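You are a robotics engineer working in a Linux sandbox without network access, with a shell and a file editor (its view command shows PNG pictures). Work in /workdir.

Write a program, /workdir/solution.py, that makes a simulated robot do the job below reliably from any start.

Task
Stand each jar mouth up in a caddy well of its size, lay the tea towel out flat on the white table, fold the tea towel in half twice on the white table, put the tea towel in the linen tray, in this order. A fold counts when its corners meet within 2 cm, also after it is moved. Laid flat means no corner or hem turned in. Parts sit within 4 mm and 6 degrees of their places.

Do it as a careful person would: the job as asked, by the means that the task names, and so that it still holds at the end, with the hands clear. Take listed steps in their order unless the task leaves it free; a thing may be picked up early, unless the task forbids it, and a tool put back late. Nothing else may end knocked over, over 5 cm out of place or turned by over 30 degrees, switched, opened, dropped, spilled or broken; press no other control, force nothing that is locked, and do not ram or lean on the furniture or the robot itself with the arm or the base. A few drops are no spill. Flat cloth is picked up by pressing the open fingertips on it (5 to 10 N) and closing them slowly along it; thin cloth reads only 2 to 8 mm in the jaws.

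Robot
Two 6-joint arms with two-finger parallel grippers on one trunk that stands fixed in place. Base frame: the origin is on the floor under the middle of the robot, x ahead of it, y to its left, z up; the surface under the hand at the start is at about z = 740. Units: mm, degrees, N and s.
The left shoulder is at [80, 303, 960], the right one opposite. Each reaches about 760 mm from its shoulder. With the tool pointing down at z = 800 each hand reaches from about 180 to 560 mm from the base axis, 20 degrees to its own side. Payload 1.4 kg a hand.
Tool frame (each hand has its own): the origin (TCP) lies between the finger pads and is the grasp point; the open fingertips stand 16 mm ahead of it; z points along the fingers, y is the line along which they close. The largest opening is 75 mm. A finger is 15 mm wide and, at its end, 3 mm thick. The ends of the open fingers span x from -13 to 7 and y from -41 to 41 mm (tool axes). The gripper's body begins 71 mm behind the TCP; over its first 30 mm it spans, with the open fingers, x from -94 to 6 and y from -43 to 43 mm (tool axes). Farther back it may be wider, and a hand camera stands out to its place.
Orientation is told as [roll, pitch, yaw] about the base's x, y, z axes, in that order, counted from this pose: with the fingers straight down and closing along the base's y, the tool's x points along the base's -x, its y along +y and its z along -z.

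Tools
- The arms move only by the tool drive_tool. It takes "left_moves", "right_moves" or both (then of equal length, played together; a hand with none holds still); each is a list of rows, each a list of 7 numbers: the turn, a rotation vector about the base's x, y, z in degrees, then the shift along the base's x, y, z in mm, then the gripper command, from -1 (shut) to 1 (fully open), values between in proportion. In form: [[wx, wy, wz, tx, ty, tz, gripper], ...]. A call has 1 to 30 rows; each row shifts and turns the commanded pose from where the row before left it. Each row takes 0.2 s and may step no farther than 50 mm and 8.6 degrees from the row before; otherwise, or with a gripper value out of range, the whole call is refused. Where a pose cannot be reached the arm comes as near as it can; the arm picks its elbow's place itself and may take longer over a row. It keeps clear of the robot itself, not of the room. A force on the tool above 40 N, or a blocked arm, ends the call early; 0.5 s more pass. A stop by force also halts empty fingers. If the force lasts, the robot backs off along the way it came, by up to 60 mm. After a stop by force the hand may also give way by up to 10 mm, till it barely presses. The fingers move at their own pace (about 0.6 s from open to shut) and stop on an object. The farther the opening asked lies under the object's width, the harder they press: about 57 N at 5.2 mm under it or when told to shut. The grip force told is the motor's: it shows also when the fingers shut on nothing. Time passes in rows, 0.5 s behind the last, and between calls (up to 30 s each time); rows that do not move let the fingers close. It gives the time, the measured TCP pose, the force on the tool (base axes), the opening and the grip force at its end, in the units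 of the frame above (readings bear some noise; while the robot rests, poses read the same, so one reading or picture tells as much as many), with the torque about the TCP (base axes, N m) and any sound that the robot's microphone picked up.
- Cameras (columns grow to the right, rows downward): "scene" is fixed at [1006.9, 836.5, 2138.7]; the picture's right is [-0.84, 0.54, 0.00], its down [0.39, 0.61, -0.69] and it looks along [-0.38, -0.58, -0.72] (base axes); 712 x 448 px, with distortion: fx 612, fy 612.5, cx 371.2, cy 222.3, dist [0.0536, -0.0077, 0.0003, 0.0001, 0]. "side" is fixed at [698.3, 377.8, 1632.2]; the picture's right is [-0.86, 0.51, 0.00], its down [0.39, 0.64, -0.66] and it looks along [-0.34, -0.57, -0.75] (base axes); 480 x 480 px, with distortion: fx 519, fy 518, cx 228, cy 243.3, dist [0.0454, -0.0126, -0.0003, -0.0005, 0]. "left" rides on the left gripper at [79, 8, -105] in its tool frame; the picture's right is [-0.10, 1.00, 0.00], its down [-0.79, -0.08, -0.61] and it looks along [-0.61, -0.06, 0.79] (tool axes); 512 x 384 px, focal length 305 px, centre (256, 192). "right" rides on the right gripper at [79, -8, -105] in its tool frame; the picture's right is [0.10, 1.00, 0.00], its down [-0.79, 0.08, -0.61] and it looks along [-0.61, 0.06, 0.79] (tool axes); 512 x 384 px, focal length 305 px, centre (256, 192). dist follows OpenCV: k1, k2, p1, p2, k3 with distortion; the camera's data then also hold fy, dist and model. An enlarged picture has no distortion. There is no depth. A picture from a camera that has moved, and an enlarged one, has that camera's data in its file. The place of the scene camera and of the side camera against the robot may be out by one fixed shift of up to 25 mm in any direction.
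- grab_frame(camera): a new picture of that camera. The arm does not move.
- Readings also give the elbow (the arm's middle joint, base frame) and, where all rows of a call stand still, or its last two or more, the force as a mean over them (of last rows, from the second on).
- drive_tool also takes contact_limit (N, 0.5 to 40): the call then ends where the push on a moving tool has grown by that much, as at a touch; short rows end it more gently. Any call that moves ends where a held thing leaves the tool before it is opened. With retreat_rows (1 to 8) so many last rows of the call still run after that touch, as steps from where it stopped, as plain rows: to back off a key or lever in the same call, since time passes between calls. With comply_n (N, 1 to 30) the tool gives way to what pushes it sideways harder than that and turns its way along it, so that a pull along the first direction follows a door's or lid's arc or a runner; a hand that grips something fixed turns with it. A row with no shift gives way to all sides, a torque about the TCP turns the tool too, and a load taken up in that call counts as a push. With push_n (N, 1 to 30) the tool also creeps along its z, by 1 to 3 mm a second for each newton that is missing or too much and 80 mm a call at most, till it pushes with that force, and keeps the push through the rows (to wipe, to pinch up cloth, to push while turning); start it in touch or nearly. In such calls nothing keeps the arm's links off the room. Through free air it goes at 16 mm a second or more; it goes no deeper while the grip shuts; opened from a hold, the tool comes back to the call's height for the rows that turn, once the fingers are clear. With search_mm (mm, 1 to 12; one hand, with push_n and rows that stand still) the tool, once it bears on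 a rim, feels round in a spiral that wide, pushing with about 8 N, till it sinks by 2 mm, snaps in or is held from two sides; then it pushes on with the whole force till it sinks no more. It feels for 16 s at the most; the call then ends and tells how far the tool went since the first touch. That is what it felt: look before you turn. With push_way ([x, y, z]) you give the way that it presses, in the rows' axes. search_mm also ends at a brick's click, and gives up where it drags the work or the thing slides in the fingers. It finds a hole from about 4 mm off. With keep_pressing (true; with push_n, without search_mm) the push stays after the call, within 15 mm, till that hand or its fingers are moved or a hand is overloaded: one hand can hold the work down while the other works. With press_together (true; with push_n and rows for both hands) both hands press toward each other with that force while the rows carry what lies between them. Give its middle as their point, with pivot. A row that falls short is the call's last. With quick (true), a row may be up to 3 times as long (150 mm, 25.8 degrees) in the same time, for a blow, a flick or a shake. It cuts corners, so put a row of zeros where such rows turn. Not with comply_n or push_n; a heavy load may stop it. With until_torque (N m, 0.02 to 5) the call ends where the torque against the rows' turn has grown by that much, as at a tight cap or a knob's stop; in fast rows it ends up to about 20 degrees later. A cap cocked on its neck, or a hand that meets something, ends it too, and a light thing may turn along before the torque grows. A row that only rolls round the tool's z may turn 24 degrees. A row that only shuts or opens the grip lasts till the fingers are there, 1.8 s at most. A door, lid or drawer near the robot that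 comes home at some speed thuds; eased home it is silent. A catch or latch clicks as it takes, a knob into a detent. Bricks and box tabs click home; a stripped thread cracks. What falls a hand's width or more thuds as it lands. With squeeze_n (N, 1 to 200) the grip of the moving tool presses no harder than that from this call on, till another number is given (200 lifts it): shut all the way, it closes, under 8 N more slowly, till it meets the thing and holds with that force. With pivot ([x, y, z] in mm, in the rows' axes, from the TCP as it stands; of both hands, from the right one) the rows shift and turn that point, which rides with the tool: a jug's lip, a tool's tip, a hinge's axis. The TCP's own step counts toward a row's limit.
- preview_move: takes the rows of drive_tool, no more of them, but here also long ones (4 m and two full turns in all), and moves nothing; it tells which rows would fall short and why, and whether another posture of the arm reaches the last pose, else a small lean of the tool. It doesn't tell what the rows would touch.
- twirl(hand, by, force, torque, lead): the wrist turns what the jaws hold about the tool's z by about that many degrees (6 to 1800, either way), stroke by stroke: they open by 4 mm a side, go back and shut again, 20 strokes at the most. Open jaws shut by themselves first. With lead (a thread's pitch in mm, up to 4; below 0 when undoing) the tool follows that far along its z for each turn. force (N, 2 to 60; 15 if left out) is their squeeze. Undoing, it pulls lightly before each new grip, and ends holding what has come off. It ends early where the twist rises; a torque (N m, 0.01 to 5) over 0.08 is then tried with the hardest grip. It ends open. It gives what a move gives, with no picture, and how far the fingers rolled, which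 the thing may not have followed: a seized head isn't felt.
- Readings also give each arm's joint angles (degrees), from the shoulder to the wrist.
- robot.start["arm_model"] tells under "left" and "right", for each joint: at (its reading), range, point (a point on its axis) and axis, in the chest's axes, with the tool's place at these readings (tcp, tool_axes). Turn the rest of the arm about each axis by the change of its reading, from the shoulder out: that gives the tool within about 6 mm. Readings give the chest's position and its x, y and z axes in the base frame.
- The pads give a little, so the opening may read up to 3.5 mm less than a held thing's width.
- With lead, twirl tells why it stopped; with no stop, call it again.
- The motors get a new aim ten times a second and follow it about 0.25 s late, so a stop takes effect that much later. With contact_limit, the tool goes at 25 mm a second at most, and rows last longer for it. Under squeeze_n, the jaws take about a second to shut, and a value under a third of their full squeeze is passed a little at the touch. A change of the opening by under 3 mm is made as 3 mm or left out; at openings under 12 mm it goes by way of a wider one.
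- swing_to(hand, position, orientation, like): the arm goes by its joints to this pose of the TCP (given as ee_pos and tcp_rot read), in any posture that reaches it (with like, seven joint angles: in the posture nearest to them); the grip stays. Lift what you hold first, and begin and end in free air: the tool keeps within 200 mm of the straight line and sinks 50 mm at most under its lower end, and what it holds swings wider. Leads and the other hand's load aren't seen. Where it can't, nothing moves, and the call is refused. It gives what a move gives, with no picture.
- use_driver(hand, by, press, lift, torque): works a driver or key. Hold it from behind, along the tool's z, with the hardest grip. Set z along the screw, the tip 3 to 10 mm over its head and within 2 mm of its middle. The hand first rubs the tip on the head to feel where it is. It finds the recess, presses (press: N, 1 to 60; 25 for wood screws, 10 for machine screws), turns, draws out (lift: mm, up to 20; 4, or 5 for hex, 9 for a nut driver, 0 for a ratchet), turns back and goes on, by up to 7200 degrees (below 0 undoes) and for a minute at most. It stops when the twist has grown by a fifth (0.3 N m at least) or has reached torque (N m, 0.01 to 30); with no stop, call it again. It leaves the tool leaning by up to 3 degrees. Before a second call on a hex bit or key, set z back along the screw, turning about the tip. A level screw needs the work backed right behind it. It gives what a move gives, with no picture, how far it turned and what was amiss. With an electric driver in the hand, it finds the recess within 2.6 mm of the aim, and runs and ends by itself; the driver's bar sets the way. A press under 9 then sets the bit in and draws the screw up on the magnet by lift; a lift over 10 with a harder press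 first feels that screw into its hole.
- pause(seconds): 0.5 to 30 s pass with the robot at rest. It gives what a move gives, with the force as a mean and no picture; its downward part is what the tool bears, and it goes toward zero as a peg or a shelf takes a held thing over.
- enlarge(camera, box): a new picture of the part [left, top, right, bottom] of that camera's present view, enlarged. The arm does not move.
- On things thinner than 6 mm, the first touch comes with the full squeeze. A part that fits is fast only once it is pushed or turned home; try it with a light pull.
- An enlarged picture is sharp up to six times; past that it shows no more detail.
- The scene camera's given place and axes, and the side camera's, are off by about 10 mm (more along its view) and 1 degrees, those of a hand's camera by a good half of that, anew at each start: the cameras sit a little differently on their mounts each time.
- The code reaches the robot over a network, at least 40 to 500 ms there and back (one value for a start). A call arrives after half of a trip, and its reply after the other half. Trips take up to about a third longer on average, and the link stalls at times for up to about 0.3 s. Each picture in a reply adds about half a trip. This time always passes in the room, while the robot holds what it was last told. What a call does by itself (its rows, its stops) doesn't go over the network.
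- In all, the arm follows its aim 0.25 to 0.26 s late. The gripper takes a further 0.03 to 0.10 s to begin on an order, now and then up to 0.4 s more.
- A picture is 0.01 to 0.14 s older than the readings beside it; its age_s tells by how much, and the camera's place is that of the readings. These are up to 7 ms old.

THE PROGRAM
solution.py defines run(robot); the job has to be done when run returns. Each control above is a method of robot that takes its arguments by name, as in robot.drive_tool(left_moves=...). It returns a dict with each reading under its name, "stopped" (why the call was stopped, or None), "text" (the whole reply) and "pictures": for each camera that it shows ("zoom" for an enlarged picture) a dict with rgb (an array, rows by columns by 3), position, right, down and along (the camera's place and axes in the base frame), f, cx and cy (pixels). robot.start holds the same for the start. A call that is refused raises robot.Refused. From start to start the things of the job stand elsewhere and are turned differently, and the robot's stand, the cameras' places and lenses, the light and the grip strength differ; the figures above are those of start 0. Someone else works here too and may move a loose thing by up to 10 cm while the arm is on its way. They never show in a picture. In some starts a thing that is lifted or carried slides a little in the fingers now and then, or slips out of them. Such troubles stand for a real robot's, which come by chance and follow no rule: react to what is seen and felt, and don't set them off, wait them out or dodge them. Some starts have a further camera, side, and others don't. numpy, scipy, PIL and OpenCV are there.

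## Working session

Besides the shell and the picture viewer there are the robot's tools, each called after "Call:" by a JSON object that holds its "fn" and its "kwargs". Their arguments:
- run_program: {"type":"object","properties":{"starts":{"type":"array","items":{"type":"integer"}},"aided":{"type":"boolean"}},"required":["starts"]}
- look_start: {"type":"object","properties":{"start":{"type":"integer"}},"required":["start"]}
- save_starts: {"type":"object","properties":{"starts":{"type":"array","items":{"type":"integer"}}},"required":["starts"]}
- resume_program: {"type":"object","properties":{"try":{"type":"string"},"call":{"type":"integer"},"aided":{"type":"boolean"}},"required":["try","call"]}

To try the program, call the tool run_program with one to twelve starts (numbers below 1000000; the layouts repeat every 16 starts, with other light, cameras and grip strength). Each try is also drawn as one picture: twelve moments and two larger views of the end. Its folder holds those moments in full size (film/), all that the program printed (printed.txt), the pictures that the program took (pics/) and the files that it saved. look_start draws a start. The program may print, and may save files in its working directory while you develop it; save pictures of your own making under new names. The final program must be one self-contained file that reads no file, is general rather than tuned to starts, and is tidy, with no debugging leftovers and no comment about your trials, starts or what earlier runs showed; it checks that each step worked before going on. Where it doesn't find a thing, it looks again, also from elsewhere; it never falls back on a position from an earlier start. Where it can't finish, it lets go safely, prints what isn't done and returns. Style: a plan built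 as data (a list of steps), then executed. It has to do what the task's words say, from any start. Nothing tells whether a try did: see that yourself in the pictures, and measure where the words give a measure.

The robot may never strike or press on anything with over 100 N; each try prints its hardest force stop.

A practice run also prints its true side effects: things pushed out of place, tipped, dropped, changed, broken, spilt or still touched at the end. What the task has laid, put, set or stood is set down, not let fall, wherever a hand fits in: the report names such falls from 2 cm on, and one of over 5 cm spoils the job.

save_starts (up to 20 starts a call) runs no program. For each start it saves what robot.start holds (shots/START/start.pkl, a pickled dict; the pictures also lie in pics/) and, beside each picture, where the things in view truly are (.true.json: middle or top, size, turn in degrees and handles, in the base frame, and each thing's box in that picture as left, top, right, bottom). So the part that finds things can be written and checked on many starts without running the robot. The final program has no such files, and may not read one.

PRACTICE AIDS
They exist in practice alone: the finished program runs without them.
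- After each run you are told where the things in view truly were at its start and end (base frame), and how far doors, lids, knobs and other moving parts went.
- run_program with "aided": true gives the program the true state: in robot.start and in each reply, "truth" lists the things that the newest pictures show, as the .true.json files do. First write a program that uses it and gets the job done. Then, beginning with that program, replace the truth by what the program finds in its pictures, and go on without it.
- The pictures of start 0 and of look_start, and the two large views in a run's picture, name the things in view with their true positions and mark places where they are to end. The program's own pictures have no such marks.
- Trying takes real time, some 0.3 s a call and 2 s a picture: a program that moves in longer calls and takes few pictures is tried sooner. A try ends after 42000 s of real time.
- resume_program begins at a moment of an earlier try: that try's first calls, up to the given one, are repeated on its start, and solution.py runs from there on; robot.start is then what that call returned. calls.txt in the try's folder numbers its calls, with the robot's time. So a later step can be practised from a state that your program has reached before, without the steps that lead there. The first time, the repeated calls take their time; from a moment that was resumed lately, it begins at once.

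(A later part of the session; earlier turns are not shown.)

```bash
cd /workdir; cat src/74_towel_steps.py src/80_plan.py
```

```text
# -------------------------------------------------------------- spreading, folding and putting away

GRIP_ALONG, GRIP_INWARD, CREASE_ROLL, SLIDE_LAG = 31.0, 13.0, 2.5, 7 * DEG
HEM_GATHERED, HEM_GAIN, COMB = 48.0, 22.0, (30.0, 12.0)


def reach_cost(room, arm, points):
    """Roughly how awkward it is for a hand to work at some points."""
    radius = norm((points - arm.base)[..., :2])
    free = [room.free_space(at_height(points, z)) - needed for z, needed in ((TABLE_Z + 50, 25), (TRUNK_BOTTOM + 25, 35))]
    return 3 * np.exp(-np.min([*free, (625 - radius) / 3, (radius - 190) / 2], axis=0).clip(min=-200) / 15)


def working_cost(room, arms, points):
    """Roughly how awkward it is for one or two hands to work at their points at the same time."""
    cost = sum(reach_cost(room, arm, spots) for arm, spots in zip(arms, points))
    if len(arms) == 2:
        forearms = ([(spots + share * (arm.base - spots))[..., :2] for share in (0, 0.22, 0.45)]
                    for arm, spots in zip(arms, points))
        cost += 3 * np.exp((140 - np.min([norm(a - b) for a, b in itertools.product(*forearms)], axis=0)) / 35)
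        line, middle = points[0] - points[1], (points[0] + points[1]) / 2
        best_line = np.pi / 2 - 0.7 * bearing(middle)
        cost += (wrap(bearing(line) - best_line, np.pi) * 600 / (norm(line) + 1)) ** 2
    return cost


def towing_cost(room, edges, ways):
    """How far from straight the way into the tray is for an edge of the towel that faces some way."""
    ahead = at_height(room.tray.middle - edges, 0.0)
    bends = wrap(bearing(ahead) - bearing(ways)), wrap(bearing(ahead) - bearing(room.tray.axes[:, 1]), np.pi)
    return 8 * np.square(bends).sum(axis=0) + norm(ahead) / 300


def best_places(room, outline, facing, cost_of, count=5):
    """Poses (cost, middle, axes) for a shape on the table: clear of all else, and little turned.

    The outline is given in the shape's own axes, which now have the heading `facing`. `cost_of`
    is handed a function that places such points in all poses, and gives the further cost of each.
    """
    middles, axes = table_points(room.table, 20), turn_about(2, np.arange(0, 360, 10) * DEG)
    middles = middles[room.open_table(middles) > 70]

    def placed(points):
        return middles[:, None, None] + at_height(points, 0.0) @ np.swapaxes(axes, 1, 2)

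    costs = 3 * np.exp((12 - room.open_table(placed(outline)).min(axis=-1)) / 15)
    costs += 1.5 * wrap(bearing(axes[..., 0]) - facing) ** 2 + cost_of(placed)
    for _ in range(count if len(middles) else 0):
        spot, turn = np.unravel_index(costs.argmin(), costs.shape)
        yield costs[spot, turn], middles[spot], axes[turn]
        costs[np.outer(norm(middles - middles[spot]) < 50, axes[:, :, 0] @ axes[turn, :, 0] > 0.9)] = np.inf


def laying_track(start, end, way, hang, kind):
    """Lifts cloth that hangs this far clear of the table, halts there, then trails it down taut along `way`."""
    heights = [hang + 20, hang - 6, *kind.drop + (hang - kind.drop) * np.array([0.78, 0.45, 0.04, 0])]
    descent = end - np.outer([1, 0.94, 0.6, 0.32, 0.1, 0], (hang + kind.drag) * way) + np.outer(heights, UP)
    rise = np.array([[0, 0], [0.02, 0.12], [0.22, 0.45], [0.58, 0.8], [1, 1]])
    return np.vstack([start + (descent[0] - start) * rise[:, [0, 0, 1]], descent])


def round_shoulder(arm, track):
    """The track with its rise bent round an arm's shoulder, and the angle by which the arm swivels."""
    ends, track = at_height(track[[0, TOP]] - arm.base, 0.0), track.copy()
    swivels, radii = (np.interp([0.28, 0.62], (0, 1), values) for values in (bearing(ends), norm(ends)))
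    track[2:TOP] = at_height(arm.base + heading(swivels) * np.maximum(radii, 390)[:, None], track[2:TOP, 2] + 30)
    return track, np.diff(bearing(ends))[0]


def laying_pulls(arms, grips, outwards, along, track, way, span=None):
    """The pulls that take a held line along a track and turn it across `way`, and a cost for crossed arms."""
    track, swivel = round_shoulder(arms[0], track) if len(arms) == 1 else (track, 0.0)
    places, turn = (grips - grips.mean(axis=0)) @ along, swivel + wrap(bearing(left_of(way)) - bearing(along) - swivel)
    parted = places * span / np.ptp(places) if span else places
    turns, is_past_top = np.interp(np.arange(len(track)), [1, TOP], [0, turn]), np.arange(len(track)) > TOP
    line = heading(bearing(along) + turns)
    pulls = [Pull(arm, track + line * np.where(is_past_top, late, early)[:, None], bearing(outward) + turns,
                  (12 if span else 28) * way + 6 * np.sign(late) * line[-1] + 11 * UP)
             for arm, outward, early, late in zip(arms, outwards, places, parted)]
    return pulls, np.exp(5 * (line @ unit(arms[0].base - arms[-1].base)).max())


def lays(station, grips, outwards, along, size, kind, span=None):
    """Ways to pinch the towel at some points, lift it and lay it on the table with the held line leading.

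    The cloth comes to lie left of that line, which runs `along`, and is expected to have this size,
    along the line and across it. With a `span`, two hands pull it taut and part by that much at most.
    """
    room, front, options = station.room, size[1] / 2, []
    hang = np.hypot(size[1], size[0] / 2 * (len(grips) == 1)) - (18 if kind is MIDDLE_PINCH else GRIP_INWARD)
    ahead, behind = max(0.3 * kind.drag, 0), max(0.7 * kind.drag, -60)
    outline = rectangle_outline((front + (ahead + behind) / 2, size[0] / 2), 0, 40, None, 0).points + [(ahead - behind) / 2, 0, 0]

    def cost_of(arms, placed):
        stops = np.array([front, -front, front - hang - kind.drag])
        sides = np.linspace(-0.5, 0.5, len(arms)) * (span or np.ptp(grips @ along))
        cost = working_cost(room, arms, [placed([(x, y) for x in stops]) for y in sides]).sum(axis=-1)
        ends = placed([(front - 15, 0), (15 - front, 0)])
        if kind is not MIDDLE_PINCH and (size[0] > size[1] or len(arms) == 1):
            cost += 2 * working_cost(room, station.arms, [ends, ends[..., ::-1, :]]).min(axis=-1)
        return cost

    for arms in itertools.permutations(station.arms, len(grips)):
        for placing, middle, axes in best_places(room, outline, bearing(along) - np.pi / 2, partial(cost_of, arms)):
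            way = axes[:, 0]
            track = laying_track(grips.mean(axis=0), middle + (front - 18) * way, way, hang, kind)
            pulls, crossing = laying_pulls(arms, grips, outwards, along, track, way, span)
            options.append((working_cost(room, arms, grips) + placing + crossing, pulls, kind, bool(span)))
    return options


def corner_grip(towel, end, along, inward):
    """Where to pinch the corner from which a hem runs `along`."""
    x, y = np.array([along, inward]) @ (towel.points - end).T
    across = y[(abs(x - GRIP_ALONG) < 8) & (y > -25)].min(initial=25) + GRIP_INWARD
    return end + across * inward + along * (x[(abs(y - across) < 6) & (x > -25)].min(initial=25) + GRIP_ALONG)


def hem_spreads(station, towel, start, end, kind):
    along = unit(end - start)
    grips = np.array([corner_grip(towel, point, way * along, left_of(along)) for point, way in ((start, 1), (end, -1))])
    size = (TOWEL_LENGTH, TOWEL_WIDTH) if norm(end - start) > TOWEL_WIDTH + 15 else (TOWEL_WIDTH, TOWEL_LENGTH)
    return lays(station, grips, (-along, along), unit(grips[1] - grips[0]), size, kind, size[0] - 2 * GRIP_ALONG + 25)


def tip_spreads(station, towel, tips, kind):
    """Ways to stretch the towel between two of its tips or, by one tip, to bring it within reach of both hands."""
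    outwards = np.array([unit(tip - towel.points[norm(towel.points - tip) < 70].mean(axis=0)) for tip in tips])
    grips = tips - (GRIP_ALONG + 5) * outwards
    if len(tips) == 1:
        return lays(station, grips, outwards, left_of(outwards[0]), (TOWEL_WIDTH / 2, TOWEL_LENGTH), kind)
    return [option for order in ([0, 1], [1, 0]) for option in lays(
        station, grips[order], outwards[order], unit(grips[order[1]] - grips[order[0]]),
        (TOWEL_LENGTH + 50, TOWEL_WIDTH), kind, TOWEL_LENGTH + 45)]


def spreads(station, towel, held, peeling=False):
    """Lists of ways to open the towel, the most promising first; none takes it just where it was last held."""
    def is_new(*points):
        return any(norm(held - point).min(initial=1e3) > 75 for point in points)

    for drag, hem in itertools.product((CORNER_PINCH.drag, 20, -70), sorted(towel.hems(), key=lambda hem: hem.flaw)):
        if hem.alignment > 0.28 and 220 < norm(hem.end - hem.start) < 1.05 * TOWEL_LENGTH and is_new(hem.start, hem.end):
            yield hem_spreads(station, towel, hem.start, hem.end, replace(PEELING_PINCH if peeling else CORNER_PINCH, drag=drag))
    pairs = sorted(itertools.combinations(towel.tips(), 2), key=lambda pair: -norm(pair[0] - pair[1]))
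    for tips in [pair for pair in pairs if is_new(*pair)][:3] + [[tip] for tip in towel.tips()]:
        yield tip_spreads(station, towel, np.array(tips), PEELING_PINCH if peeling else TIP_PINCH)


def folds(station, towel, pale):
    """Ways to halve the flat towel: lifted by its middle line and pulled taut, it hangs and lies down folded."""
    options, sides = [], side_lengths(towel.corners)
    for side in np.argsort(sides)[:2]:
        first, second, third, fourth = np.roll(towel.corners, -side, axis=0)
        ends = np.array([first + fourth, second + third]) / 2
        along = unit(ends[1] - ends[0])
        inwards, across = np.array([along, -along]), left_of(along)
        grips = ends + 18 * inwards + CREASE_ROLL * across
        marks = [Patch(at_height(end - 5 * CHECK * across, CLOTH_Z), np.array([across, inward]), pale, (5 * CHECK, 26))
                 for end, inward in zip(ends, inwards)]
        for option in lays(station, grips, [across] * 2, along, (sides[side], sides[side - 1] / 2), MIDDLE_PINCH, sides[side] - 14):
            for pull, mark in zip(option[1], marks):
                pull.marks = (mark,)
            options.append(option)
    return options


def arc_track(start, end, drop):
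    angles = np.array([0, 12, 35, 62, 90, 118, 142, 163, 180]) * DEG
    heights = 0.36 * norm(end - start) * np.sin(angles) + drop * angles / np.pi
    return start + np.outer((1 - np.cos(angles)) / 2, end - start) + np.outer(heights, UP)


def turnovers(station, towel, pale, closed_side):
    """Ways to take one end of the halved towel over onto the other, by its open and its closed corner."""
    options, kind = [], DOUBLE_HEM_PINCH
    for side in np.argsort(side_lengths(towel.corners))[:2]:
        corners = np.roll(towel.corners, -side, axis=0)
        near, far = corners[[[0, 1], [3, 2]]][:, np.argsort(corners[:2] @ closed_side)]
        way = unit((far - near).sum(axis=0))
        inward = left_of(way) * np.sign(left_of(way) @ closed_side)
        insets = np.outer([16, -24], inward)
        tracks = [arc_track(start + HEM_GATHERED * way, end - (HEM_GATHERED + HEM_GAIN) * way, kind.drop)
                  for start, end in zip(near + insets, far + insets)]
        tracks[1][TOP + 1:] += 14 * inward
        mark = Patch(at_height(near[0], CLOTH_Z + 2), np.array([way, inward]), pale)
        marks = [(mark, Patch(at_height(far[0], CLOTH_Z + 2), np.array([-way, inward]), pale, (16, 26))),
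                 (replace(mark, spot=(26, TOWEL_LENGTH / 2 - 65)),)]
        for arms in itertools.permutations(station.arms):
            pulls = [Pull(arm, track, np.full(len(track), bearing(-way)), COMB[0] * way + COMB[1] * UP, its_marks)
                     for arm, track, its_marks in zip(arms, tracks, marks)]
            crossing = np.exp(5 * inward @ unit(arms[0].base - arms[1].base))
            options.append((working_cost(station.room, arms, [track[[0, -1]] for track in tracks]).sum() + crossing, pulls, kind, True))
    return options


def slides(station, towel, reach):
    """Ways to slide and turn the towel to where both hands can work at its long sides, `reach` either way of their middles."""
    room, options, sides = station.room, [], np.roll(towel.corners, -1, axis=0) - towel.corners
    middle, facing, shares = towel.corners.mean(axis=0), bearing(max(sides, key=norm)), np.linspace(0, 1, 6)
    half = np.array([norm(sides).max(), norm(sides).min()]) / 2
    outline = rectangle_outline(half, 0, 40, None, 0).points

    def cost_of(placed):
        spots = [placed([(-reach, y), (reach, y)]) for y in (half[1] - 20, 20 - half[1])]
        return 2 * np.min([working_cost(room, arms, spots).sum(axis=-1) for arms in itertools.permutations(station.arms)], axis=0)

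    for placing, goal, axes in best_places(room, outline, facing, cost_of, 10):
        turn = wrap(bearing(axes[:, 0]) - facing)
        turns, middles = shares * (turn + np.clip(turn, -SLIDE_LAG, SLIDE_LAG)), middle + np.outer(shares, goal - middle)
        swept = middles[:, None] + outline @ np.swapaxes(turn_about(2, facing + turns), 1, 2)
        placing += 3 * np.exp(-room.open_table(swept).min() / 10)
        for angle in np.arange(0, 360, 15) * DEG:
            radius = ((half - 25) / (abs(heading(angle - facing)[:2]) + 1e-6)).min()
            spokes = heading(angle + turns) * (radius + 5 * (shares > 0))[:, None]
            tracks = [middles + spokes, middles - spokes]
            pulls = [Pull(arm, track, bearing(spokes[0]) + np.pi / 2 + 0.5 * (turns + turns.mean()), 10 * UP)
                     for arm, track in zip(station.arms, tracks)]
            crossing = np.exp(-5 * unit(spokes)[:, 1].min())
            options.append((placing + crossing + working_cost(room, station.arms, tracks).max(), pulls, RESTING_TOUCH))
    return sorted(options, key=lambda option: option[0])[:60]


def stowings(station, towel, closed_side):
    """Ways to tow the folded towel over the rim into the tray, by the middle of the crease on one side."""
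    room, options = station.room, []
    middles = (towel.corners + np.roll(towel.corners, -1, axis=0)) / 2
    edge = middles[(unit(middles - towel.middle) @ closed_side).argmax()]
    outward, half = unit(edge - middles.mean(axis=0)), norm(edge - middles.mean(axis=0))
    grip = edge - GRIP_ALONG * outward + (room.tray.outside(edge) < 0) * (TRAY_FLOOR - TABLE_Z) * UP
    shares, heights = [0, 0.04, 0.11, 0.27, 0.46, 0.64, 0.79, 0.91, 1], [0, 12, 30, 47, 47, 46, 40, 30, TOWING_PINCH.drop]
    for arm, quarter in itertools.product(station.arms, range(4)):
        way = heading(room.tray.place[2] + quarter * np.pi / 2)
        end = at_height(room.tray.middle, TRAY_FLOOR) + (half - GRIP_ALONG + 10) * way
        curve = CubicHermiteSpline([0, 1], [grip, end], norm(end - grip) * np.array([outward, way]))
        turn = wrap(bearing(way) - bearing(outward))
        headings = bearing(outward) + np.interp(shares, [0.05, 0.7], [0, turn])
        pull = Pull(arm, curve(shares) + np.outer(heights, UP), headings, 5 * way + 10 * UP)
        cost = reach_cost(room, arm, pull.track[[0, -1]]).sum() + 8 * turn ** 2 + 4 * (quarter % 2 == 0)
        options.append((cost, [pull], TOWING_PINCH))
    return options


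@dataclass
class Shape:
    """The least and the greatest short and long sides of an oblong, and how ragged it may be."""
    least: tuple
    most: tuple
    raggedness: float

    def fits(self, towel):
        return (towel.sides > self.least).all() and (towel.sides < self.most).all() and towel.raggedness < self.raggedness


FLAT = Shape((299, 377), (325, 404), 16)
HALVED = Shape((175, 295), (203, 325), 18)
QUARTERED = Shape((125, 165), (175, 215), 22)


class TowelWork:
    """The steps with the towel. After each haul it is looked at anew.

    `pale` is the way that the pale hems of its uppermost layer face, `creases` those of its creases.
    """

    def __init__(self, station):
        self.station, self.held = station, np.zeros((0, 3))
        self.pale, self.creases = np.zeros(3), []

    @cached_property
    def towel(self):
        return see_towel(self.station, self.station.room.towel)

    def haul(self, choices):
        """Carries out the best haul from the first list of ways that has a feasible one."""
        station, towel = self.station, self.towel
        haul = next(filter(None, (best_haul(station, options) for options in choices)), None)
        del self.towel
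        if not haul:
            raise Trouble("the tea towel is out of reach")
        self.held, station.room.towel = np.zeros((0, 3)), table_points(station.room.table)[:, :2]
        try:
            haul.run(towel)
        except Trouble:
            station.let_go()
            return
        self.held = at_height([pull.track[-1] for pull in haul.pulls], TABLE_Z)
        tracks = [pull.track[min(TOP + 2, len(pull.track) - 2):] for pull in haul.pulls]
        station.room.towel = surroundings(np.linspace(tracks[0], tracks[-1], 6), 70)[:, :2]
        self.pale, *self.creases = [self.pale, *self.creases] @ turn_about(2, haul.turn).T
        way = unit(at_height(sum(pull.sweep for pull in haul.pulls), 0.0))
        if haul.kind is MIDDLE_PINCH:
            self.creases = [way]
        elif haul.kind is DOUBLE_HEM_PINCH:
            self.pale, self.creases = -self.pale, [self.creases[0], -way]

    def spread(self):
        best_area = self.towel.area if len(self.held) else 0.0
        for _ in range(10):
            if FLAT.fits(self.towel):
                return
            peeling = self.towel.area < min(1.05 * best_area, 0.7 * TOWEL_AREA)
            best_area = 0.0 if peeling else self.towel.area
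            self.haul(spreads(self.station, self.towel, self.held, peeling))
        if not FLAT.fits(self.towel):
            raise Trouble("the tea towel does not come to lie flat")

    def fold(self, before, after, ways, reach):
        """Folds the towel in one of the `ways`; where it lies awkwardly for that, it is slid round first."""
        for attempt in range(4):
            if before.fits(self.towel):
                options = ways()
                easy = [option for option in options if option[0] < 9 * (1 + attempt)]
                self.haul(choice() for choice in (easy.copy, partial(slides, self.station, self.towel, reach), options.copy))
        if not after.fits(self.towel):
            raise Trouble("the corners of the fold do not meet")

    def halve(self):
        def ways():
            self.pale = self.towel.pale_way()
            return folds(self.station, self.towel, self.pale)

        self.fold(FLAT, HALVED, ways, 0.0)

    def quarter(self):
        self.fold(HALVED, QUARTERED, lambda: turnovers(self.station, self.towel, self.pale, self.creases[0]), TOWEL_WIDTH / 2 - HEM_GATHERED)

    def stow(self):
        station, room = self.station, self.station.room
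        for _ in range(4):
            locate_tray(station, station.overlook(station.arms, room.tray.middle + square_steps(240, 60)))
            self.haul([stowings(station, self.towel, self.creases[1])])
            locate_tray(station, self.towel.views)
            if not QUARTERED.fits(self.towel):
                raise Trouble("the folds have come apart")
            if room.tray.outside(self.towel.outline).max() < 0:
                return
        raise Trouble("the tea towel does not lie within the tray")


# ---------------------------------------------------------------------------------------- the plan

@dataclass
class Step:
    """A part of the job. If it fails and has tries left, the work goes on `back` steps before it."""
    aim: str
    action: Callable
    tries: int = 1
    back: int = 0


def make_plan(station):
    towel = TowelWork(station)
    return [
        Step("find the things on the table", partial(survey, station), tries=3),
        Step("stand the jars in the caddy", partial(stand_jars, station)),
        Step("lay the tea towel out flat", towel.spread, tries=2),
        Step("fold the tea towel in half", towel.halve, tries=4, back=1),
        Step("fold the tea towel in half again", towel.quarter, tries=3, back=2),
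        Step("put the tea towel in the linen tray", towel.stow, tries=3, back=3),
        Step("take the hands clear", station.park, tries=2),
    ]


def run(robot):
    station = Station(robot)
    plan, done = make_plan(station), 0
    while done < len(plan):
        step = plan[done]
        try:
            step.action()
            done += 1
        except (Trouble, ValueError, IndexError, cv2.error) as trouble:
            step.tries -= 1
            with suppress(Trouble):
                station.let_go()
                station.park()
            if not step.tries:
                print(f"Not done: {'; '.join(step.aim for step in plan[done:-1] or plan[-1:])} ({trouble}).")
                return
            done -= step.back
```

```bash
cd /workdir; cat src/00_head.py src/10_arm.py src/20_rig.py
```

```text
"""Stands the jars in their caddy, then spreads the tea towel, folds it twice and puts it in the tray.

Lengths are in mm and angles in radians, unless a name says degrees. A pose is a pair of a
position and a rotation matrix, in the robot's base frame.
"""
import itertools
from collections.abc import Callable
from contextlib import suppress
from dataclasses import dataclass, replace
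from functools import cache, cached_property, partial

import cv2
import numpy as np
from scipy.interpolate import CubicHermiteSpline
from scipy.linalg import block_diag
from scipy.ndimage import gaussian_filter1d, median_filter
from scipy.spatial import KDTree
from scipy.spatial.transform import Rotation

cv2.setNumThreads(1)

TABLE_Z = 740.0
UP = np.array([0.0, 0.0, 1.0])
DEG = np.pi / 180


class Trouble(Exception):
    """A step did not work out; the message says how."""


class Slip(Trouble):
    """What a hand held has left its fingers."""


# ---------------------------------------------------------------------------------------- geometry

def norm(v):
    return np.linalg.norm(v, axis=-1)


def unit(v):
    v = np.asarray(v, float)
    return v / np.maximum(norm(v), 1e-9)[..., None]


def at_height(point, z):
    """The point or points with the same x and y, at height z."""
    xy = np.asarray(point, float)[..., :2]
    return np.concatenate([xy, np.broadcast_to(z, xy.shape[:-1])[..., None]], axis=-1)


def heading(angle):
    return np.stack([np.cos(angle), np.sin(angle), np.zeros_like(angle, dtype=float)], axis=-1)


def bearing(v):
    return np.arctan2(v[..., 1], v[..., 0])


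def wrap(angle, period=2 * np.pi):
    return (angle + period / 2) % period - period / 2


def turn_about(axis, angle):
    """Rotation matrices about the x (0), y (1) or z (2) axis."""
    angle = np.asarray(angle, float)
    i, j = (axis + 1) % 3, (axis + 2) % 3
    out = np.zeros(angle.shape + (3, 3))
    out[..., axis, axis] = 1
    out[..., i, i] = out[..., j, j] = np.cos(angle)
    out[..., j, i] = np.sin(angle)
    out[..., i, j] = -out[..., j, i]
    return out


def from_rotvec(v):
    return Rotation.from_rotvec(v).as_matrix()


def to_rotvec(matrix):
    return Rotation.from_matrix(matrix).as_rotvec()


def left_of(way):
    return np.cross(UP, way)


def tilted(tilt):
    """The rotation that leans an upright axis along a level vector, by as much as that is long."""
    return from_rotvec(left_of(tilt))


def tilt_of(axis):
    return unit(at_height(axis, 0.0)) * np.arccos(np.clip(axis[..., 2:], -1, 1))


def attitude(yaw, lean):
    """Tool axes with the fingers leaning from straight down toward the heading `yaw`."""
    return turn_about(2, yaw) @ turn_about(1, np.pi - np.asarray(lean))


def outside_prism(beside, above):
    """Distance from an upright prism, given the distances beside and above it."""
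    return np.hypot(np.maximum(beside, 0), np.maximum(above, 0)) + np.minimum(np.maximum(beside, above), 0)


# --------------------------------------------------------------------------------------------- arm

SHOULDER_OUT, UPPER_ARM, FOREARM, WRIST_LINK = 20.0, 264.0, 252.25, 74.0
FOREARM_BEND = 13.76 * DEG
WRIST_TO_TCP = np.array([44.0, 0.0, 166.4])
JOINT_LOW = np.array([-146, -86, 24, -87, -87, -117]) * DEG
JOINT_HIGH = np.array([146, 116, 172, 87, 87, 117]) * DEG
JOINT_RESERVE = np.array([6, 5, 7, 3, 5, 3]) * DEG
LEAST_WRIST_OUT = 80.0
STIFFNESS = np.array([80.0, 80.0, 80.0, 10.0, 10.0, 10.0])  # N m per radian of lag
FRICTION_LAG = np.array([0.35, 0.75, 0.5, 0.8, 0.8, 0.85]) * DEG
FRICTION_PER_LOAD = np.array([0, 0.05, 0.08, 0, 0, 0]) * DEG
GEAR_PLAY = np.array([0.19, 0.04, 0.05, 0.08, 0.06, 0.05]) * DEG
SAG_PER_LOAD = np.array([0, 0.05, 0.05, 0.45, 0.45, 0]) * DEG
FULL_OPENING = 75.0
FINGERTIP = np.array([0.0, 0.0, 16.0])
CAMERA_MOUNT = {
    "left": (np.array([79.3, 7.9, -104.7]), from_rotvec(np.array([-28.45, -31.37, 91.73]) * DEG)),
    "right": (np.array([79.3, -7.9, -104.7]), from_rotvec(np.array([-30.55, -27.72, 81.1]) * DEG)),
}

# Balls (x, y, z, radius; tool axes) that cover the hand. A finger's y counts from its pad.
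FINGER_BALLS = np.array([
    [-1, 1.5, 13, 3], [4, 2, 6, 3], [-11, 2, 5, 3], [2, 4, -12, 5], [-20, 4, -13, 5],
    [-1, 8, -34, 8], [-36, 8, -33, 8], [-6, 12, -58, 13], [-42, 12, -57, 13], [-80, 12, -61, 13]])
HAND_BALLS = np.array([
    [-20, -22, -85, 28], [-20, 22, -85, 28], [-68, -22, -85, 28], [-68, 22, -85, 28],
    [-50, 0, -122, 42], [-44, 0, -166, 36], [-44, 0, -205, 38],
    [88, 0, -117, 27], [52, 0, -126, 12], [18, 0, -136, 12]])
LIMB_RADII = np.array([46, 46, 46, 46, 46, 46, 46, 66, 52, 50, 46])
FINGER_COUNT = 2 * len(FINGER_BALLS)
HAND_COUNT = FINGER_COUNT + len(HAND_BALLS)

TRUNK_MIDDLE, TRUNK_HALF = np.array([57.0, 0.0]), np.array([123.0, 463.0])
TRUNK_BOTTOM, TRUNK_TOP = 838.0, 892.0
MAST_PLACE, MAST_RADIUS = np.array([-40.0, 0.0]), 35.0


class Arm:
    """Kinematics of one arm, with what has been learnt of its joints and its camera.

    Joint angles are the true ones unless a name says `read`. The motors' readings differ from
    them by fixed offsets, by sag under gravity and by gear play.
    """

    def __init__(self, name, reading):
        self.name = name
        self.side = 1 if name == "left" else -1
        self.base = np.array([60.0, 300.0 * self.side, 960.0])
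        self.offset = np.zeros(6)
        self.mount_error = np.zeros(6)
        self.sense = np.zeros(6)
        self.friction = np.ones(6)
        self.take(reading)
        self.aim = self.read.copy()
        self.opening = self.width

    def take(self, reading):
        position = np.array(reading[self.name + "_ee_pos"], float)
        turn = Rotation.from_euler("xyz", reading[self.name + "_tcp_rot"], degrees=True)
        self.read = self.inverse(position, turn.as_matrix() @ attitude(0, 0))
        self.angles = list(reading[self.name + "_joint angles"])
        self.width = reading[self.name + "_width"]
        self.grip_force = reading[self.name + "_grip_force"]
        self.force = np.array(reading[self.name + "_ft_force"], float)

    @property
    def joints(self):
        return self.to_true(self.read, self.sense)

    @property
    def pose(self):
        return self.forward(self.joints)

    @property
    def tip(self):
        return self.tip_at(self.joints)

    def tip_at(self, q):
        position, tool = self.forward(q)
        return position + tool @ FINGERTIP

    def to_true(self, read, sense):
        return read + self.offset + SAG_PER_LOAD * self.gravity_load(read) - GEAR_PLAY * sense

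    def to_read(self, joints, sense):
        return joints - self.offset - SAG_PER_LOAD * self.gravity_load(joints) + GEAR_PLAY * sense

    def dead_band(self, joints):
        """How far each joint trails its command while it moves."""
        return self.friction * (FRICTION_LAG + FRICTION_PER_LOAD * abs(self.gravity_load(joints)))

    def chain(self, q):
        """A point on each joint's axis, those axes, and the tool's pose."""
        q = np.moveaxis(np.asarray(q, float), -1, 0)
        swivel = turn_about(2, q[0])
        out, across = swivel[..., 0], swivel[..., 1]

        def link(length, pitch):
            return length * (np.sin(pitch)[..., None] * out + np.cos(pitch)[..., None] * UP)

        shoulder = self.base + SHOULDER_OUT * out
        elbow = shoulder + link(UPPER_ARM, q[1])
        wrist = elbow + link(FOREARM, q[1] + q[2] - FOREARM_BEND)
        pitched = swivel @ turn_about(1, q[1] + q[2] + q[3])
        hub = wrist + WRIST_LINK * pitched[..., 2]
        tool = pitched @ turn_about(0, q[4]) @ turn_about(2, q[5])
        points = np.stack([self.base + 0 * out, shoulder, elbow, wrist, hub, hub], axis=-2)
        axes = np.stack([swivel[..., 2], across, across, across, pitched[..., 0], tool[..., 2]], -2)
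        return points, axes, hub + tool @ WRIST_TO_TCP, tool

    def forward(self, q):
        return self.chain(q)[2:]

    def inverse(self, position, tool):
        """Joint angles for tool poses; the elbow comes out straight where they are too far."""
        hub = position - tool @ WRIST_TO_TCP - self.base
        swivel = bearing(hub)
        local = turn_about(2, -swivel) @ tool
        pitch = np.arctan2(local[..., 0, 2], local[..., 2, 2]) % (2 * np.pi)
        out = norm(hub[..., :2]) - SHOULDER_OUT - WRIST_LINK * np.sin(pitch)
        up = hub[..., 2] - WRIST_LINK * np.cos(pitch)
        cosine = (out ** 2 + up ** 2 - UPPER_ARM ** 2 - FOREARM ** 2) / (2 * UPPER_ARM * FOREARM)
        bend = np.arccos(np.clip(cosine, -1, 1))
        shoulder = np.arctan2(out, up) - np.arctan2(
            FOREARM * np.sin(bend), UPPER_ARM + FOREARM * np.cos(bend))
        elbow = bend + FOREARM_BEND
        return np.stack([swivel, shoulder, elbow, pitch - shoulder - elbow,
                         np.arcsin(np.clip(-local[..., 1, 2], -1, 1)),
                         np.arctan2(local[..., 1, 0], local[..., 1, 1])], axis=-1)

    def reach_tip(self, tip, tool):
        """Joint angles that bring the point between the fingertips to `tip`."""
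        return self.inverse(tip - tool @ FINGERTIP, tool)

    def shift_tip(self, q, shift):
        """Postures like q with the fingertips shifted; the hand leans over where the joints would run out."""
        leans = np.outer(np.arange(0, 40, 2), [1, -1]).reshape(-1, *[1] * q.ndim) * DEG
        postures = self.reach_tip(self.tip_at(q) + shift, self.forward(q + leans * np.eye(6)[3])[1])
        slack = np.minimum(self.slack(postures), np.minimum(self.slack(q), 0) - DEG)
        return np.take_along_axis(postures, slack.argmax(axis=0)[None, ..., None], axis=0)[0]

    def slack(self, q):
        """The least angle that any joint has left of its working range; below 0 out of reach."""
        read = q - self.offset
        pitches = np.cumsum(read[..., 1:4], axis=-1) - [0, FOREARM_BEND, 0]
        wrist_out = SHOULDER_OUT + np.sin(pitches) @ [UPPER_ARM, FOREARM, WRIST_LINK]
        ranges = np.minimum(read - JOINT_LOW, JOINT_HIGH - read) - JOINT_RESERVE
        return np.minimum(ranges.min(axis=-1), (wrist_out - LEAST_WRIST_OUT) / UPPER_ARM)

    def jacobian(self, q, point):
        """How a point that rides on the tool shifts, and how the tool turns, with each joint."""
        points, axes, _, _ = self.chain(q)
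        return np.vstack([np.cross(axes, point - points).T, axes.T])

    def gravity_load(self, q):
        """The torque of the arm's own weight on each joint, in N m."""
        points, axes, _, tool = self.chain(q)
        middles = (points[..., 1:4, :] + points[..., 2:5, :]) / 2
        links = [(middles[..., 0, :], 1.5, 2), (middles[..., 1, :], 1.0, 3),
                 (middles[..., 2, :], 0.8, 4), (points[..., 4, :] + 70 * tool[..., 2], 0.8, 6)]
        load = np.zeros(np.shape(q))
        for middle, mass, carriers in links:
            moment = np.cross(middle[..., None, :] - points, -9.81e-3 * mass * UP)
            load[..., :carriers] += (moment * axes).sum(axis=-1)[..., :carriers]
        return load

    def camera_in_tool(self):
        place, axes = CAMERA_MOUNT[self.name]
        return place + self.mount_error[:3], from_rotvec(self.mount_error[3:]) @ axes

    def camera(self, q):
        position, tool = self.forward(q)
        place, axes = self.camera_in_tool()
        return position + tool @ place, tool @ axes

    def balls(self, q, opening):
        """Centres and radii of balls that cover the fingers, the hand and the arm, in this order."""
        points, axes, position, tool = self.chain(q)
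        finger = FINGER_BALLS + [0, opening / 2, 0, 0]
        hand = np.vstack([finger, finger * [1, -1, 1, 1], HAND_BALLS])
        shoulder, elbow, wrist, hub = np.moveaxis(points[..., 1:5, :], -2, 0)
        crest = elbow + 55 * unit(np.cross(wrist - elbow, axes[..., 2, :]))
        limb = [hub - 65 * axes[..., 4, :]]
        limb += [wrist + t * (crest - wrist) for t in np.linspace(0, 1, 6)]
        limb += [elbow + t * (shoulder - elbow) for t in np.linspace(0, 0.6, 4)]
        centres = position[..., None, :] + hand[:, :3] @ np.swapaxes(tool, -1, -2)
        return (np.concatenate([centres, np.stack(limb, axis=-2)], axis=-2),
                np.concatenate([hand[:, 3], LIMB_RADII]))

    def own_gap(self, centres, radii):
        """Distance from the hand to the arm's own shoulder."""
        return (norm(centres - self.base) - radii)[..., :HAND_COUNT].min(axis=-1) - 80


# ------------------------------------------------------------------------------------------ motion

ROW_SHIFT, ROW_TURN, ROWS_PER_CALL = 48.0, 8.3 * DEG, 30


def row_lengths(arm, joints):
    """The length of each step of a joint path, in rows at full speed."""
    position, tool = arm.forward(joints)
    turn = norm(to_rotvec(tool[1:] @ np.swapaxes(tool[:-1], 1, 2)))
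    swing = abs(np.diff(joints, axis=0)).max(axis=1) / 1.3
    return np.maximum(norm(np.diff(position, axis=0)) / ROW_SHIFT, np.maximum(turn, swing) / ROW_TURN)


def resample(values, stations, wanted):
    return np.stack([np.interp(wanted, stations, column) for column in np.transpose(values)], axis=1)


class Rig:
    """Moves the two arms along joint paths, making up for the friction of their soft joints."""

    def __init__(self, robot):
        self.robot = robot
        self.arms = [Arm(name, robot.start) for name in ("left", "right")]

    def other(self, arm):
        return self.arms[arm is self.arms[0]]

    def call(self, control, **arguments):
        try:
            reply = getattr(self.robot, control)(**arguments)
        except self.robot.Refused as refusal:
            raise Trouble(f"{control} was refused: {refusal}") from refusal
        if "left_ee_pos" in reply:
            for arm in self.arms:
                arm.take(reply)
        return reply

    def send(self, aims, openings=None, **options):
        """Commands, for each arm, a series of joint aims (as read), one row each, and perhaps of openings.

        Returns why the arms did not get through it, if they did not.
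        """
        series = {}
        for arm, joints in aims.items():
            jaws = np.full(len(joints), arm.opening) if openings is None else openings
            series[arm] = np.column_stack([[arm.aim, *np.clip(joints, JOINT_LOW, JOINT_HIGH)], [jaws[0], *jaws]])
        while True:
            lengths = np.max([row_lengths(arm, s[:, :6]) for arm, s in series.items()], axis=0)
            if lengths.max() <= 1:
                break
            steps = np.hstack([0] + [i + np.arange(1, n + 1) / n for i, n in enumerate(lengths // 1 + 1)])
            series = {arm: resample(s, np.arange(len(s)), steps) for arm, s in series.items()}
        for first in range(0, len(lengths), ROWS_PER_CALL):
            parts = {arm: s[first:first + ROWS_PER_CALL + 1] for arm, s in series.items()}
            reply = self.call("drive_tool", **options, **{arm.name + "_moves": self.rows(arm, part) for arm, part in parts.items()})
            for arm, part in parts.items():
                arm.aim, arm.opening = part[-1, :6], part[-1, 6]
            fault = reply["stopped"] or next((key for key in reply if "out of reach" in key), None)
            if fault:
                for arm in self.arms:
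                    self.resync(arm)
                if "left the tool" in fault:
                    raise Slip("something slipped from the fingers")
                return fault
        return None

    @staticmethod
    def rows(arm, series):
        position, tool = arm.forward(series[:, :6])
        turns = to_rotvec(tool[1:] @ np.swapaxes(tool[:-1], 1, 2)) / DEG
        grips = np.clip(2 * series[1:, 6] / FULL_OPENING - 1, -1, 1)
        return np.column_stack([turns, np.diff(position, axis=0), grips]).tolist()

    def follow(self, paths, speed=1.0, press=0.0, rest=1, sliding=False, opening=None):
        """Runs equally long joint paths together; `press` is a downward force and `opening` that of the jaws at their end."""
        paths = {arm: np.vstack([arm.joints, path]) for arm, path in paths.items()}
        lengths = np.max([row_lengths(arm, path) for arm, path in paths.items()], axis=0)
        stations = np.concatenate([[0], np.cumsum(lengths + 1e-6)])
        pace = np.concatenate([[0.6], np.ones(int(stations[-1] / (0.92 * speed))), [0.55, 0.2]])
        wanted = stations[-1] * np.cumsum(pace) / pace.sum()
        aims, steady = {}, {}
        for arm, path in paths.items():
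            joints = resample(path, stations, wanted)
            senses = self.senses(path[0], joints, arm.sense)
            aim = arm.to_read(joints, senses) + senses * arm.dead_band(joints)
            torque = arm.jacobian(joints[-1], arm.forward(joints[-1])[0])[2] * -press / 1000
            aims[arm] = np.vstack([aim + sliding * torque / STIFFNESS] + [aim[-1] + torque / STIFFNESS] * rest)
            arm.sense = senses[-1]
            steady[arm] = (joints[-1] - joints[max(len(joints) - 6, 0)]) * arm.sense > 3 * DEG
        shares = np.pad(wanted / wanted[-1], (1, rest), constant_values=(0, 1))[:-1]
        fault = self.send(aims, opening and arm.opening + shares * (opening - arm.opening))
        if fault and any(norm(arm.tip - arm.tip_at(path[-1])) > 35 for arm, path in paths.items()):
            raise Trouble(f"a move fell short: {fault}")
        if not (press or fault):
            for arm, moved in steady.items():
                ratio = (arm.aim - arm.read) * arm.sense / arm.dead_band(arm.read)
                arm.friction[moved] *= np.clip(ratio[moved], 0.6, 1.6) ** 0.2

    @staticmethod
    def senses(start, joints, sense):
        """The direction in which each joint is travelling at each point of a path."""
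        farthest, senses = start, []
        for q in joints:
            sense = np.where(abs(q - farthest) > 0.08 * DEG, np.sign(q - farthest), sense)
            farthest = np.where((q - farthest) * sense > 0, q, farthest)
            senses.append(sense)
        return np.array(senses)

    def settle(self, goals, within=1.0, point=FINGERTIP, tries=4):
        """Nudges sticking joints till a point on each tool is that near to where it should be."""
        for _ in range(tries):
            aims = {}
            for arm, goal in goals.items():
                (position, tool), (wanted, axes) = arm.pose, arm.forward(goal)
                error = goal - arm.joints
                near = norm(position + tool @ point - wanted - axes @ point) < within
                if near and abs(error).max() < within * 0.8 * DEG:
                    continue
                moving = abs(error) > 0.07 * DEG
                sense = np.where(moving, np.sign(error), arm.sense)
                reversal = (sense - arm.sense) * (0.85 * arm.dead_band(goal) + GEAR_PLAY)
                aims[arm] = [arm.aim + moving * error + reversal] * 2
                arm.sense = sense
            if not aims:
                return
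            self.send(aims)

    def set_jaws(self, openings, **options):
        for arm, opening in openings.items():
            arm.opening = opening
        self.send({arm: [arm.aim] * 2 for arm in openings}, **options)

    def resync(self, arm):
        """Makes the command known again after a call that has shifted it by itself."""
        position, tool = arm.forward(arm.read)
        angles = Rotation.from_matrix(tool @ attitude(0, 0).T).as_euler("xyz", degrees=True)
        arm.aim, arm.sense = arm.read.copy(), np.zeros(6)
        self.call("swing_to", hand=arm.name, position=position.tolist(), orientation=angles.tolist(),
                  like=arm.angles)

    def wait(self, seconds):
        self.call("pause", seconds=seconds)
```

```bash
cd /workdir; python3 - <<'G'
import cv2,numpy as np
ims=[cv2.imread('runs/067_start1/pics/%s_zoom.png'%n) for n in (494,495,496)]
print([i.shape for i in ims])
ims=[cv2.resize(i,(int(i.shape[1]*420/i.shape[0]),420)) for i in ims]
cv2.imwrite('view/b.png',np.hstack(ims))
G
cd dev; python3 t41.py 067_start1 476 497 | cut -c1-220; cat ../src/45_room.py ../src/50_station.py
```

```text
[(449, 712, 3), (480, 480, 3), (449, 712, 3)]
# ---------------------------------------------------------------------------------------- the room

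SAFE_RADIUS, SAFE_HEIGHT = 490.0, TABLE_Z + 105


class Room:
    """What is known to stand around the robot."""

    def __init__(self):
        self.table = self.tray = self.caddy = self.jars = None
        self.towel = np.zeros((0, 2))

    @property
    def free_wells(self):
        return [well for well in range(len(WELL_PLACES)) if all(jar.well != well for jar in self.jars)]

    def move_caddy(self, place):
        self.caddy.place[:] = place
        for jar in self.jars:
            if jar.well is not None:
                jar.foot = well_foot(self.caddy, jar.well)

    def from_towel(self, points):
        """Level distance from points to the towel, as it was last seen."""
        return KDTree(self.towel).query(points[..., :2])[0]

    def open_table(self, points):
        """How far the bare table reaches round points on it."""
        return np.min([self.free_space(points), self.tray.outside(points), -self.table.outside(points)], axis=0)

    def before_wall(self, points):
        """How far points lie short of the wall, which runs along the table's far edge."""
        away = self.table.axes[:, 1] * np.sign(self.table.axes[:, 1] @ self.table.middle)
        return TABLE_HALF[1] - (points - self.table.middle) @ away

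    def free_space(self, points, ignore=()):
        """Distance from points to the nearest thing, the table's top aside."""
        height = points[..., 2]
        beside = abs(points[..., :2] - TRUNK_MIDDLE) - TRUNK_HALF
        gaps = [outside_prism(outside_prism(beside[..., 0], beside[..., 1]),
                              np.maximum(height - TRUNK_TOP, TRUNK_BOTTOM - height)),
                norm(points[..., :2] - MAST_PLACE) - MAST_RADIUS - 30]
        if self.table:
            gaps.append(self.before_wall(points))
        if self.caddy and self.caddy not in ignore:
            gaps.append(outside_prism(self.caddy.outside(points), height - CADDY_TOP))
        if self.tray:
            gaps.append(outside_prism(abs(self.tray.outside(points) + 2) - 2, height - TRAY_TOP))
        if self.jars is None:
            gaps.append(height - SAFE_HEIGHT)
        for jar in self.jars or ():
            if jar not in ignore:
                gaps.append(jar.distance(points))
        return np.min(gaps, axis=0)

    def clearance(self, arm, joints, opening=FULL_OPENING, ignore=(), lift=0.0):
        """Distance from an arm to the nearest thing.

        The fingertips may touch the table, and count as higher by `lift` against all else.
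        """
        centres, radii = arm.balls(joints, opening)
        over_table = centres[..., 2] - TABLE_Z + np.where(radii < 6, 25, 0)
        gaps = np.minimum(self.free_space(centres + np.outer(radii < 9, lift * UP), ignore), over_table)
        if not self.table:
            gaps = np.minimum(gaps, SAFE_RADIUS - norm((centres - arm.base)[..., :2]))
        return np.minimum((gaps - radii).min(axis=-1), arm.own_gap(centres, radii))


def gap_between(arm, joints, other, other_joints, openings=(FULL_OPENING, FULL_OPENING)):
    """Distance between the two arms, as they are or, if that is less, as the robot reads them."""
    return np.minimum(*(ball_gap(*arm.balls(joints - share * arm.offset, openings[0]),
                                 *other.balls(other_joints - share * other.offset, openings[1])) for share in (0, 1)))


def ball_gap(mine, my_radii, theirs, their_radii):
    squares = ((mine ** 2).sum(-1)[..., :, None] + (theirs ** 2).sum(-1)[..., None, :]
               - 2 * mine @ np.swapaxes(theirs, -1, -2))
    return (np.sqrt(np.maximum(squares, 0)) - my_radii[:, None] - their_radii).min(axis=(-1, -2))


# -------------------------------------------------------------------------- getting about, looking

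FOLDED = np.array([0, -35, 115, 75, 0, 0]) * DEG


class Station:
    """The robot at its table: safe travel, pictures and the calibration."""

    def __init__(self, robot):
        self.rig, self.random = Rig(robot), np.random.default_rng(0)
        self.arms = self.rig.arms
        hands = {arm.name: arm for arm in self.arms}
        self.cameras = {name: Camera(name, picture, hands.get(name))
                        for name, picture in robot.start["pictures"].items()}
        self.forget()

    def forget(self):
        """Drops all that has been learnt of the room and the cameras."""
        self.room = Room()
        self.fixed = [camera for camera in self.cameras.values() if not camera.arm]
        self.calibration = Calibration(self.arms, self.cameras.values())

    def clearance(self, arm, joints, opening=FULL_OPENING, ignore=()):
        """Distance from an arm to the room and to the other arm as it stands."""
        other = self.rig.other(arm)
        return np.minimum(self.room.clearance(arm, joints, opening, ignore),
                          gap_between(arm, joints, other, other.joints, (opening, other.width)) - 5)

    def route(self, arm, goal, ignore=()):
        """A joint path to the goal that keeps clear, by way of raised postures if need be."""
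        start, opening = arm.joints, max(arm.opening, arm.width)
        ends = self.clearance(arm, np.array([start, goal]), opening, ignore)

        def detours(q):
            position, tool = arm.forward(q)
            poses = [position + 50 * UP, position + 110 * UP, position - 70 * tool[:, 2] + 40 * UP]
            postures = [q] + [arm.inverse(p, tool) for p in poses]
            postures += [q + np.array([swivel * arm.side, -lift, 0, 0, 0, 0]) * DEG
                         for swivel, lift in ((0, 15), (0, 30), (10, 3), (25, 0), (25, 20), (-25, 10))]
            postures += [np.append(q[0] + swivel * arm.side * DEG, FOLDED[1:]) for swivel in (0, 35)]
            return [p for p in postures if p is q or arm.slack(p) > 0]

        def length(vias):
            return abs(np.diff([start, *vias, goal], axis=0)).max(axis=1).sum()

        narrow = None
        for vias in sorted(itertools.product(detours(start), detours(goal)), key=length):
            legs = zip((start, *vias), (*vias, goal))
            path = np.vstack([np.linspace(a, b, int(abs(b - a).max() / (2.5 * DEG)) + 2) for a, b in legs])
            way = np.concatenate([[0], np.cumsum(norm(np.diff(arm.forward(path)[0], axis=0)))])
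            needed = np.minimum(22, np.minimum(ends[0] + 0.1 * way, ends[1] + 0.1 * (way[-1] - way)) - 3)
            gaps = self.clearance(arm, path, opening, ignore)
            if (gaps > needed).all():
                return path
            if narrow is None and (gaps > np.minimum(needed - 3, 10)).all():
                narrow = path
        if narrow is None:
            raise Trouble(f"the {arm.name} arm has no clear way")
        return narrow

    def travel(self, arm, goal, ignore=(), speed=1.0, rest=1):
        if abs(goal - arm.joints).max() > 1.5 * DEG:
            self.rig.follow({arm: self.route(arm, goal, ignore)}, speed, rest=rest)

    def visit(self, arm, postures):
        """Travels to the first of some postures to which there is a clear way; returns its number."""
        for number, posture in enumerate(postures[:6]):
            try:
                path = self.route(arm, posture)
            except Trouble:
                continue
            if abs(posture - arm.joints).max() > 1.5 * DEG:
                self.rig.follow({arm: path}, rest=2)
            return number
        raise Trouble(f"the {arm.name} arm has no clear way")

    def park(self, *arms, showing=np.zeros((0, 3))):
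        """Folds arms away, each where it hides least of some points from the fixed cameras."""
        waiting = list(arms or self.arms)
        for number, arm in enumerate(waiting):
            postures = FOLDED + np.outer([55, 90, 125, 20], [arm.side * DEG, 0, 0, 0, 0, 0])
            centres, radii = arm.balls(postures, arm.width)
            cost = 0.03 * abs(postures - arm.joints).max(axis=1) + [0, 0.03, 0.06, 0.06]
            for camera in self.fixed if len(showing) else ():
                eye = camera.pose()[0]
                beside = norm(np.cross(centres[:, :, None] - eye, unit(showing - eye)))
                cost += (beside < radii[:, None] + 15).any(axis=1).mean(axis=1)
            try:
                self.visit(arm, postures[np.argsort(cost + 9 * (self.clearance(arm, postures) < 25))])
            except Trouble:
                if number:
                    raise
                waiting += [self.rig.other(arm), arm]

    def let_go(self, *arms):
        """Opens hands and lifts those that are low off whatever is under them."""
        for arm in arms or self.arms:
            if arm.opening < FULL_OPENING:
                self.rig.set_jaws({arm: min(max(arm.width + 18, 45), FULL_OPENING)})
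            position, tool = arm.pose
            path = arm.inverse(np.linspace(position, at_height(position, SAFE_HEIGHT + 45), 12), tool)
            path = path[np.minimum.accumulate(arm.slack(path)) > min(arm.slack(arm.joints), 0) - 2 * DEG]
            if position[2] < SAFE_HEIGHT + 35:
                self.rig.follow({arm: path}, speed=0.4)
            arm.opening = FULL_OPENING

    def look(self, camera, around=None):
        """A new view; with points `around`, enlarged to what holds them, or None if they are out of sight."""
        if around is not None:
            pixels = camera.pixels(around, camera.pose())
            low, high = (np.clip(edge, 0, camera.size).astype(int) for edge in (pixels.min(0), pixels.max(0)))
            if (high - low).min() < 12:
                return None
            if (camera.size / (high - low)).min() > 1.3:
                reply = self.rig.call("enlarge", camera=camera.name, box=[*low.tolist(), *high.tolist()])
                return View(camera, reply["pictures"]["zoom"], self.arms)
        return View(camera, self.rig.call("grab_frame", camera=camera.name)["pictures"][camera.name], self.arms)

    def watch(self, around):
        """Views of some points from the fixed cameras."""
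        return [view for view in (self.look(camera, around) for camera in self.fixed) if view]

    def viewpoints(self, arm, points, weights=1.0, margin=15):
        """Clear postures that show much of some points, and how steeply they show each (0: not at all)."""
        camera = self.cameras[arm.name]
        joints = self.random.uniform([-1.1, -0.9, 0.7, 0, -0.6, -1.75], [1.1, 1.2, 2.6, 1.45, 0.6, 1.75], (12000, 6))
        joints[:, 0] += bearing(points.mean(axis=0) - arm.base)
        joints = joints[arm.slack(joints) > 0]
        eyes, axes = arm.camera(joints)
        seen = camera.clear_of_fingers(points, (eyes, axes), margin)
        best = np.argsort(-(seen * weights).sum(axis=1), kind="stable")[:500]
        best = best[self.clearance(arm, joints[best]) > 28]
        sight = unit(eyes[best, None] - points)
        steepness = seen[best] * sight[..., 2]
        for z in (TRUNK_BOTTOM, TRUNK_TOP):
            crossing = points + sight * (z - points[:, 2:]) / np.maximum(sight[..., 2:], 1e-3)
            steepness *= (abs(crossing[..., :2] - TRUNK_MIDDLE) > TRUNK_HALF).any(axis=-1) | (eyes[best, 2:] < z)
        return joints[best], steepness

    def overlook(self, arms, points, enlarged=False):
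        """Views, one for each arm listed, that together show as much of some points as can be."""
        views, times_seen = [], np.zeros(len(points))
        for arm in arms:
            weights = 1 / (1 + 3 * times_seen) ** 2
            joints, steepness = self.viewpoints(arm, points, weights)
            if not steepness.any():
                continue
            gain = np.sqrt(steepness) @ weights * (1 - 0.03 * abs(joints - arm.joints).max(axis=1))
            order = np.argsort(-gain)
            times_seen += steepness[order[self.visit(arm, joints[order])]]
            views.append(self.look(self.cameras[arm.name], surroundings(points, 30) if enlarged else None))
        return [view for view in views if view]


def surroundings(points, margin, rise=0.0):
    """The corners of boxes around points, for choosing what to enlarge."""
    steps = np.array(list(itertools.product((-margin, margin), (-margin, margin), (0, rise))))
    return (np.reshape(points, (-1, 1, 3)) + steps).reshape(-1, 3)
```

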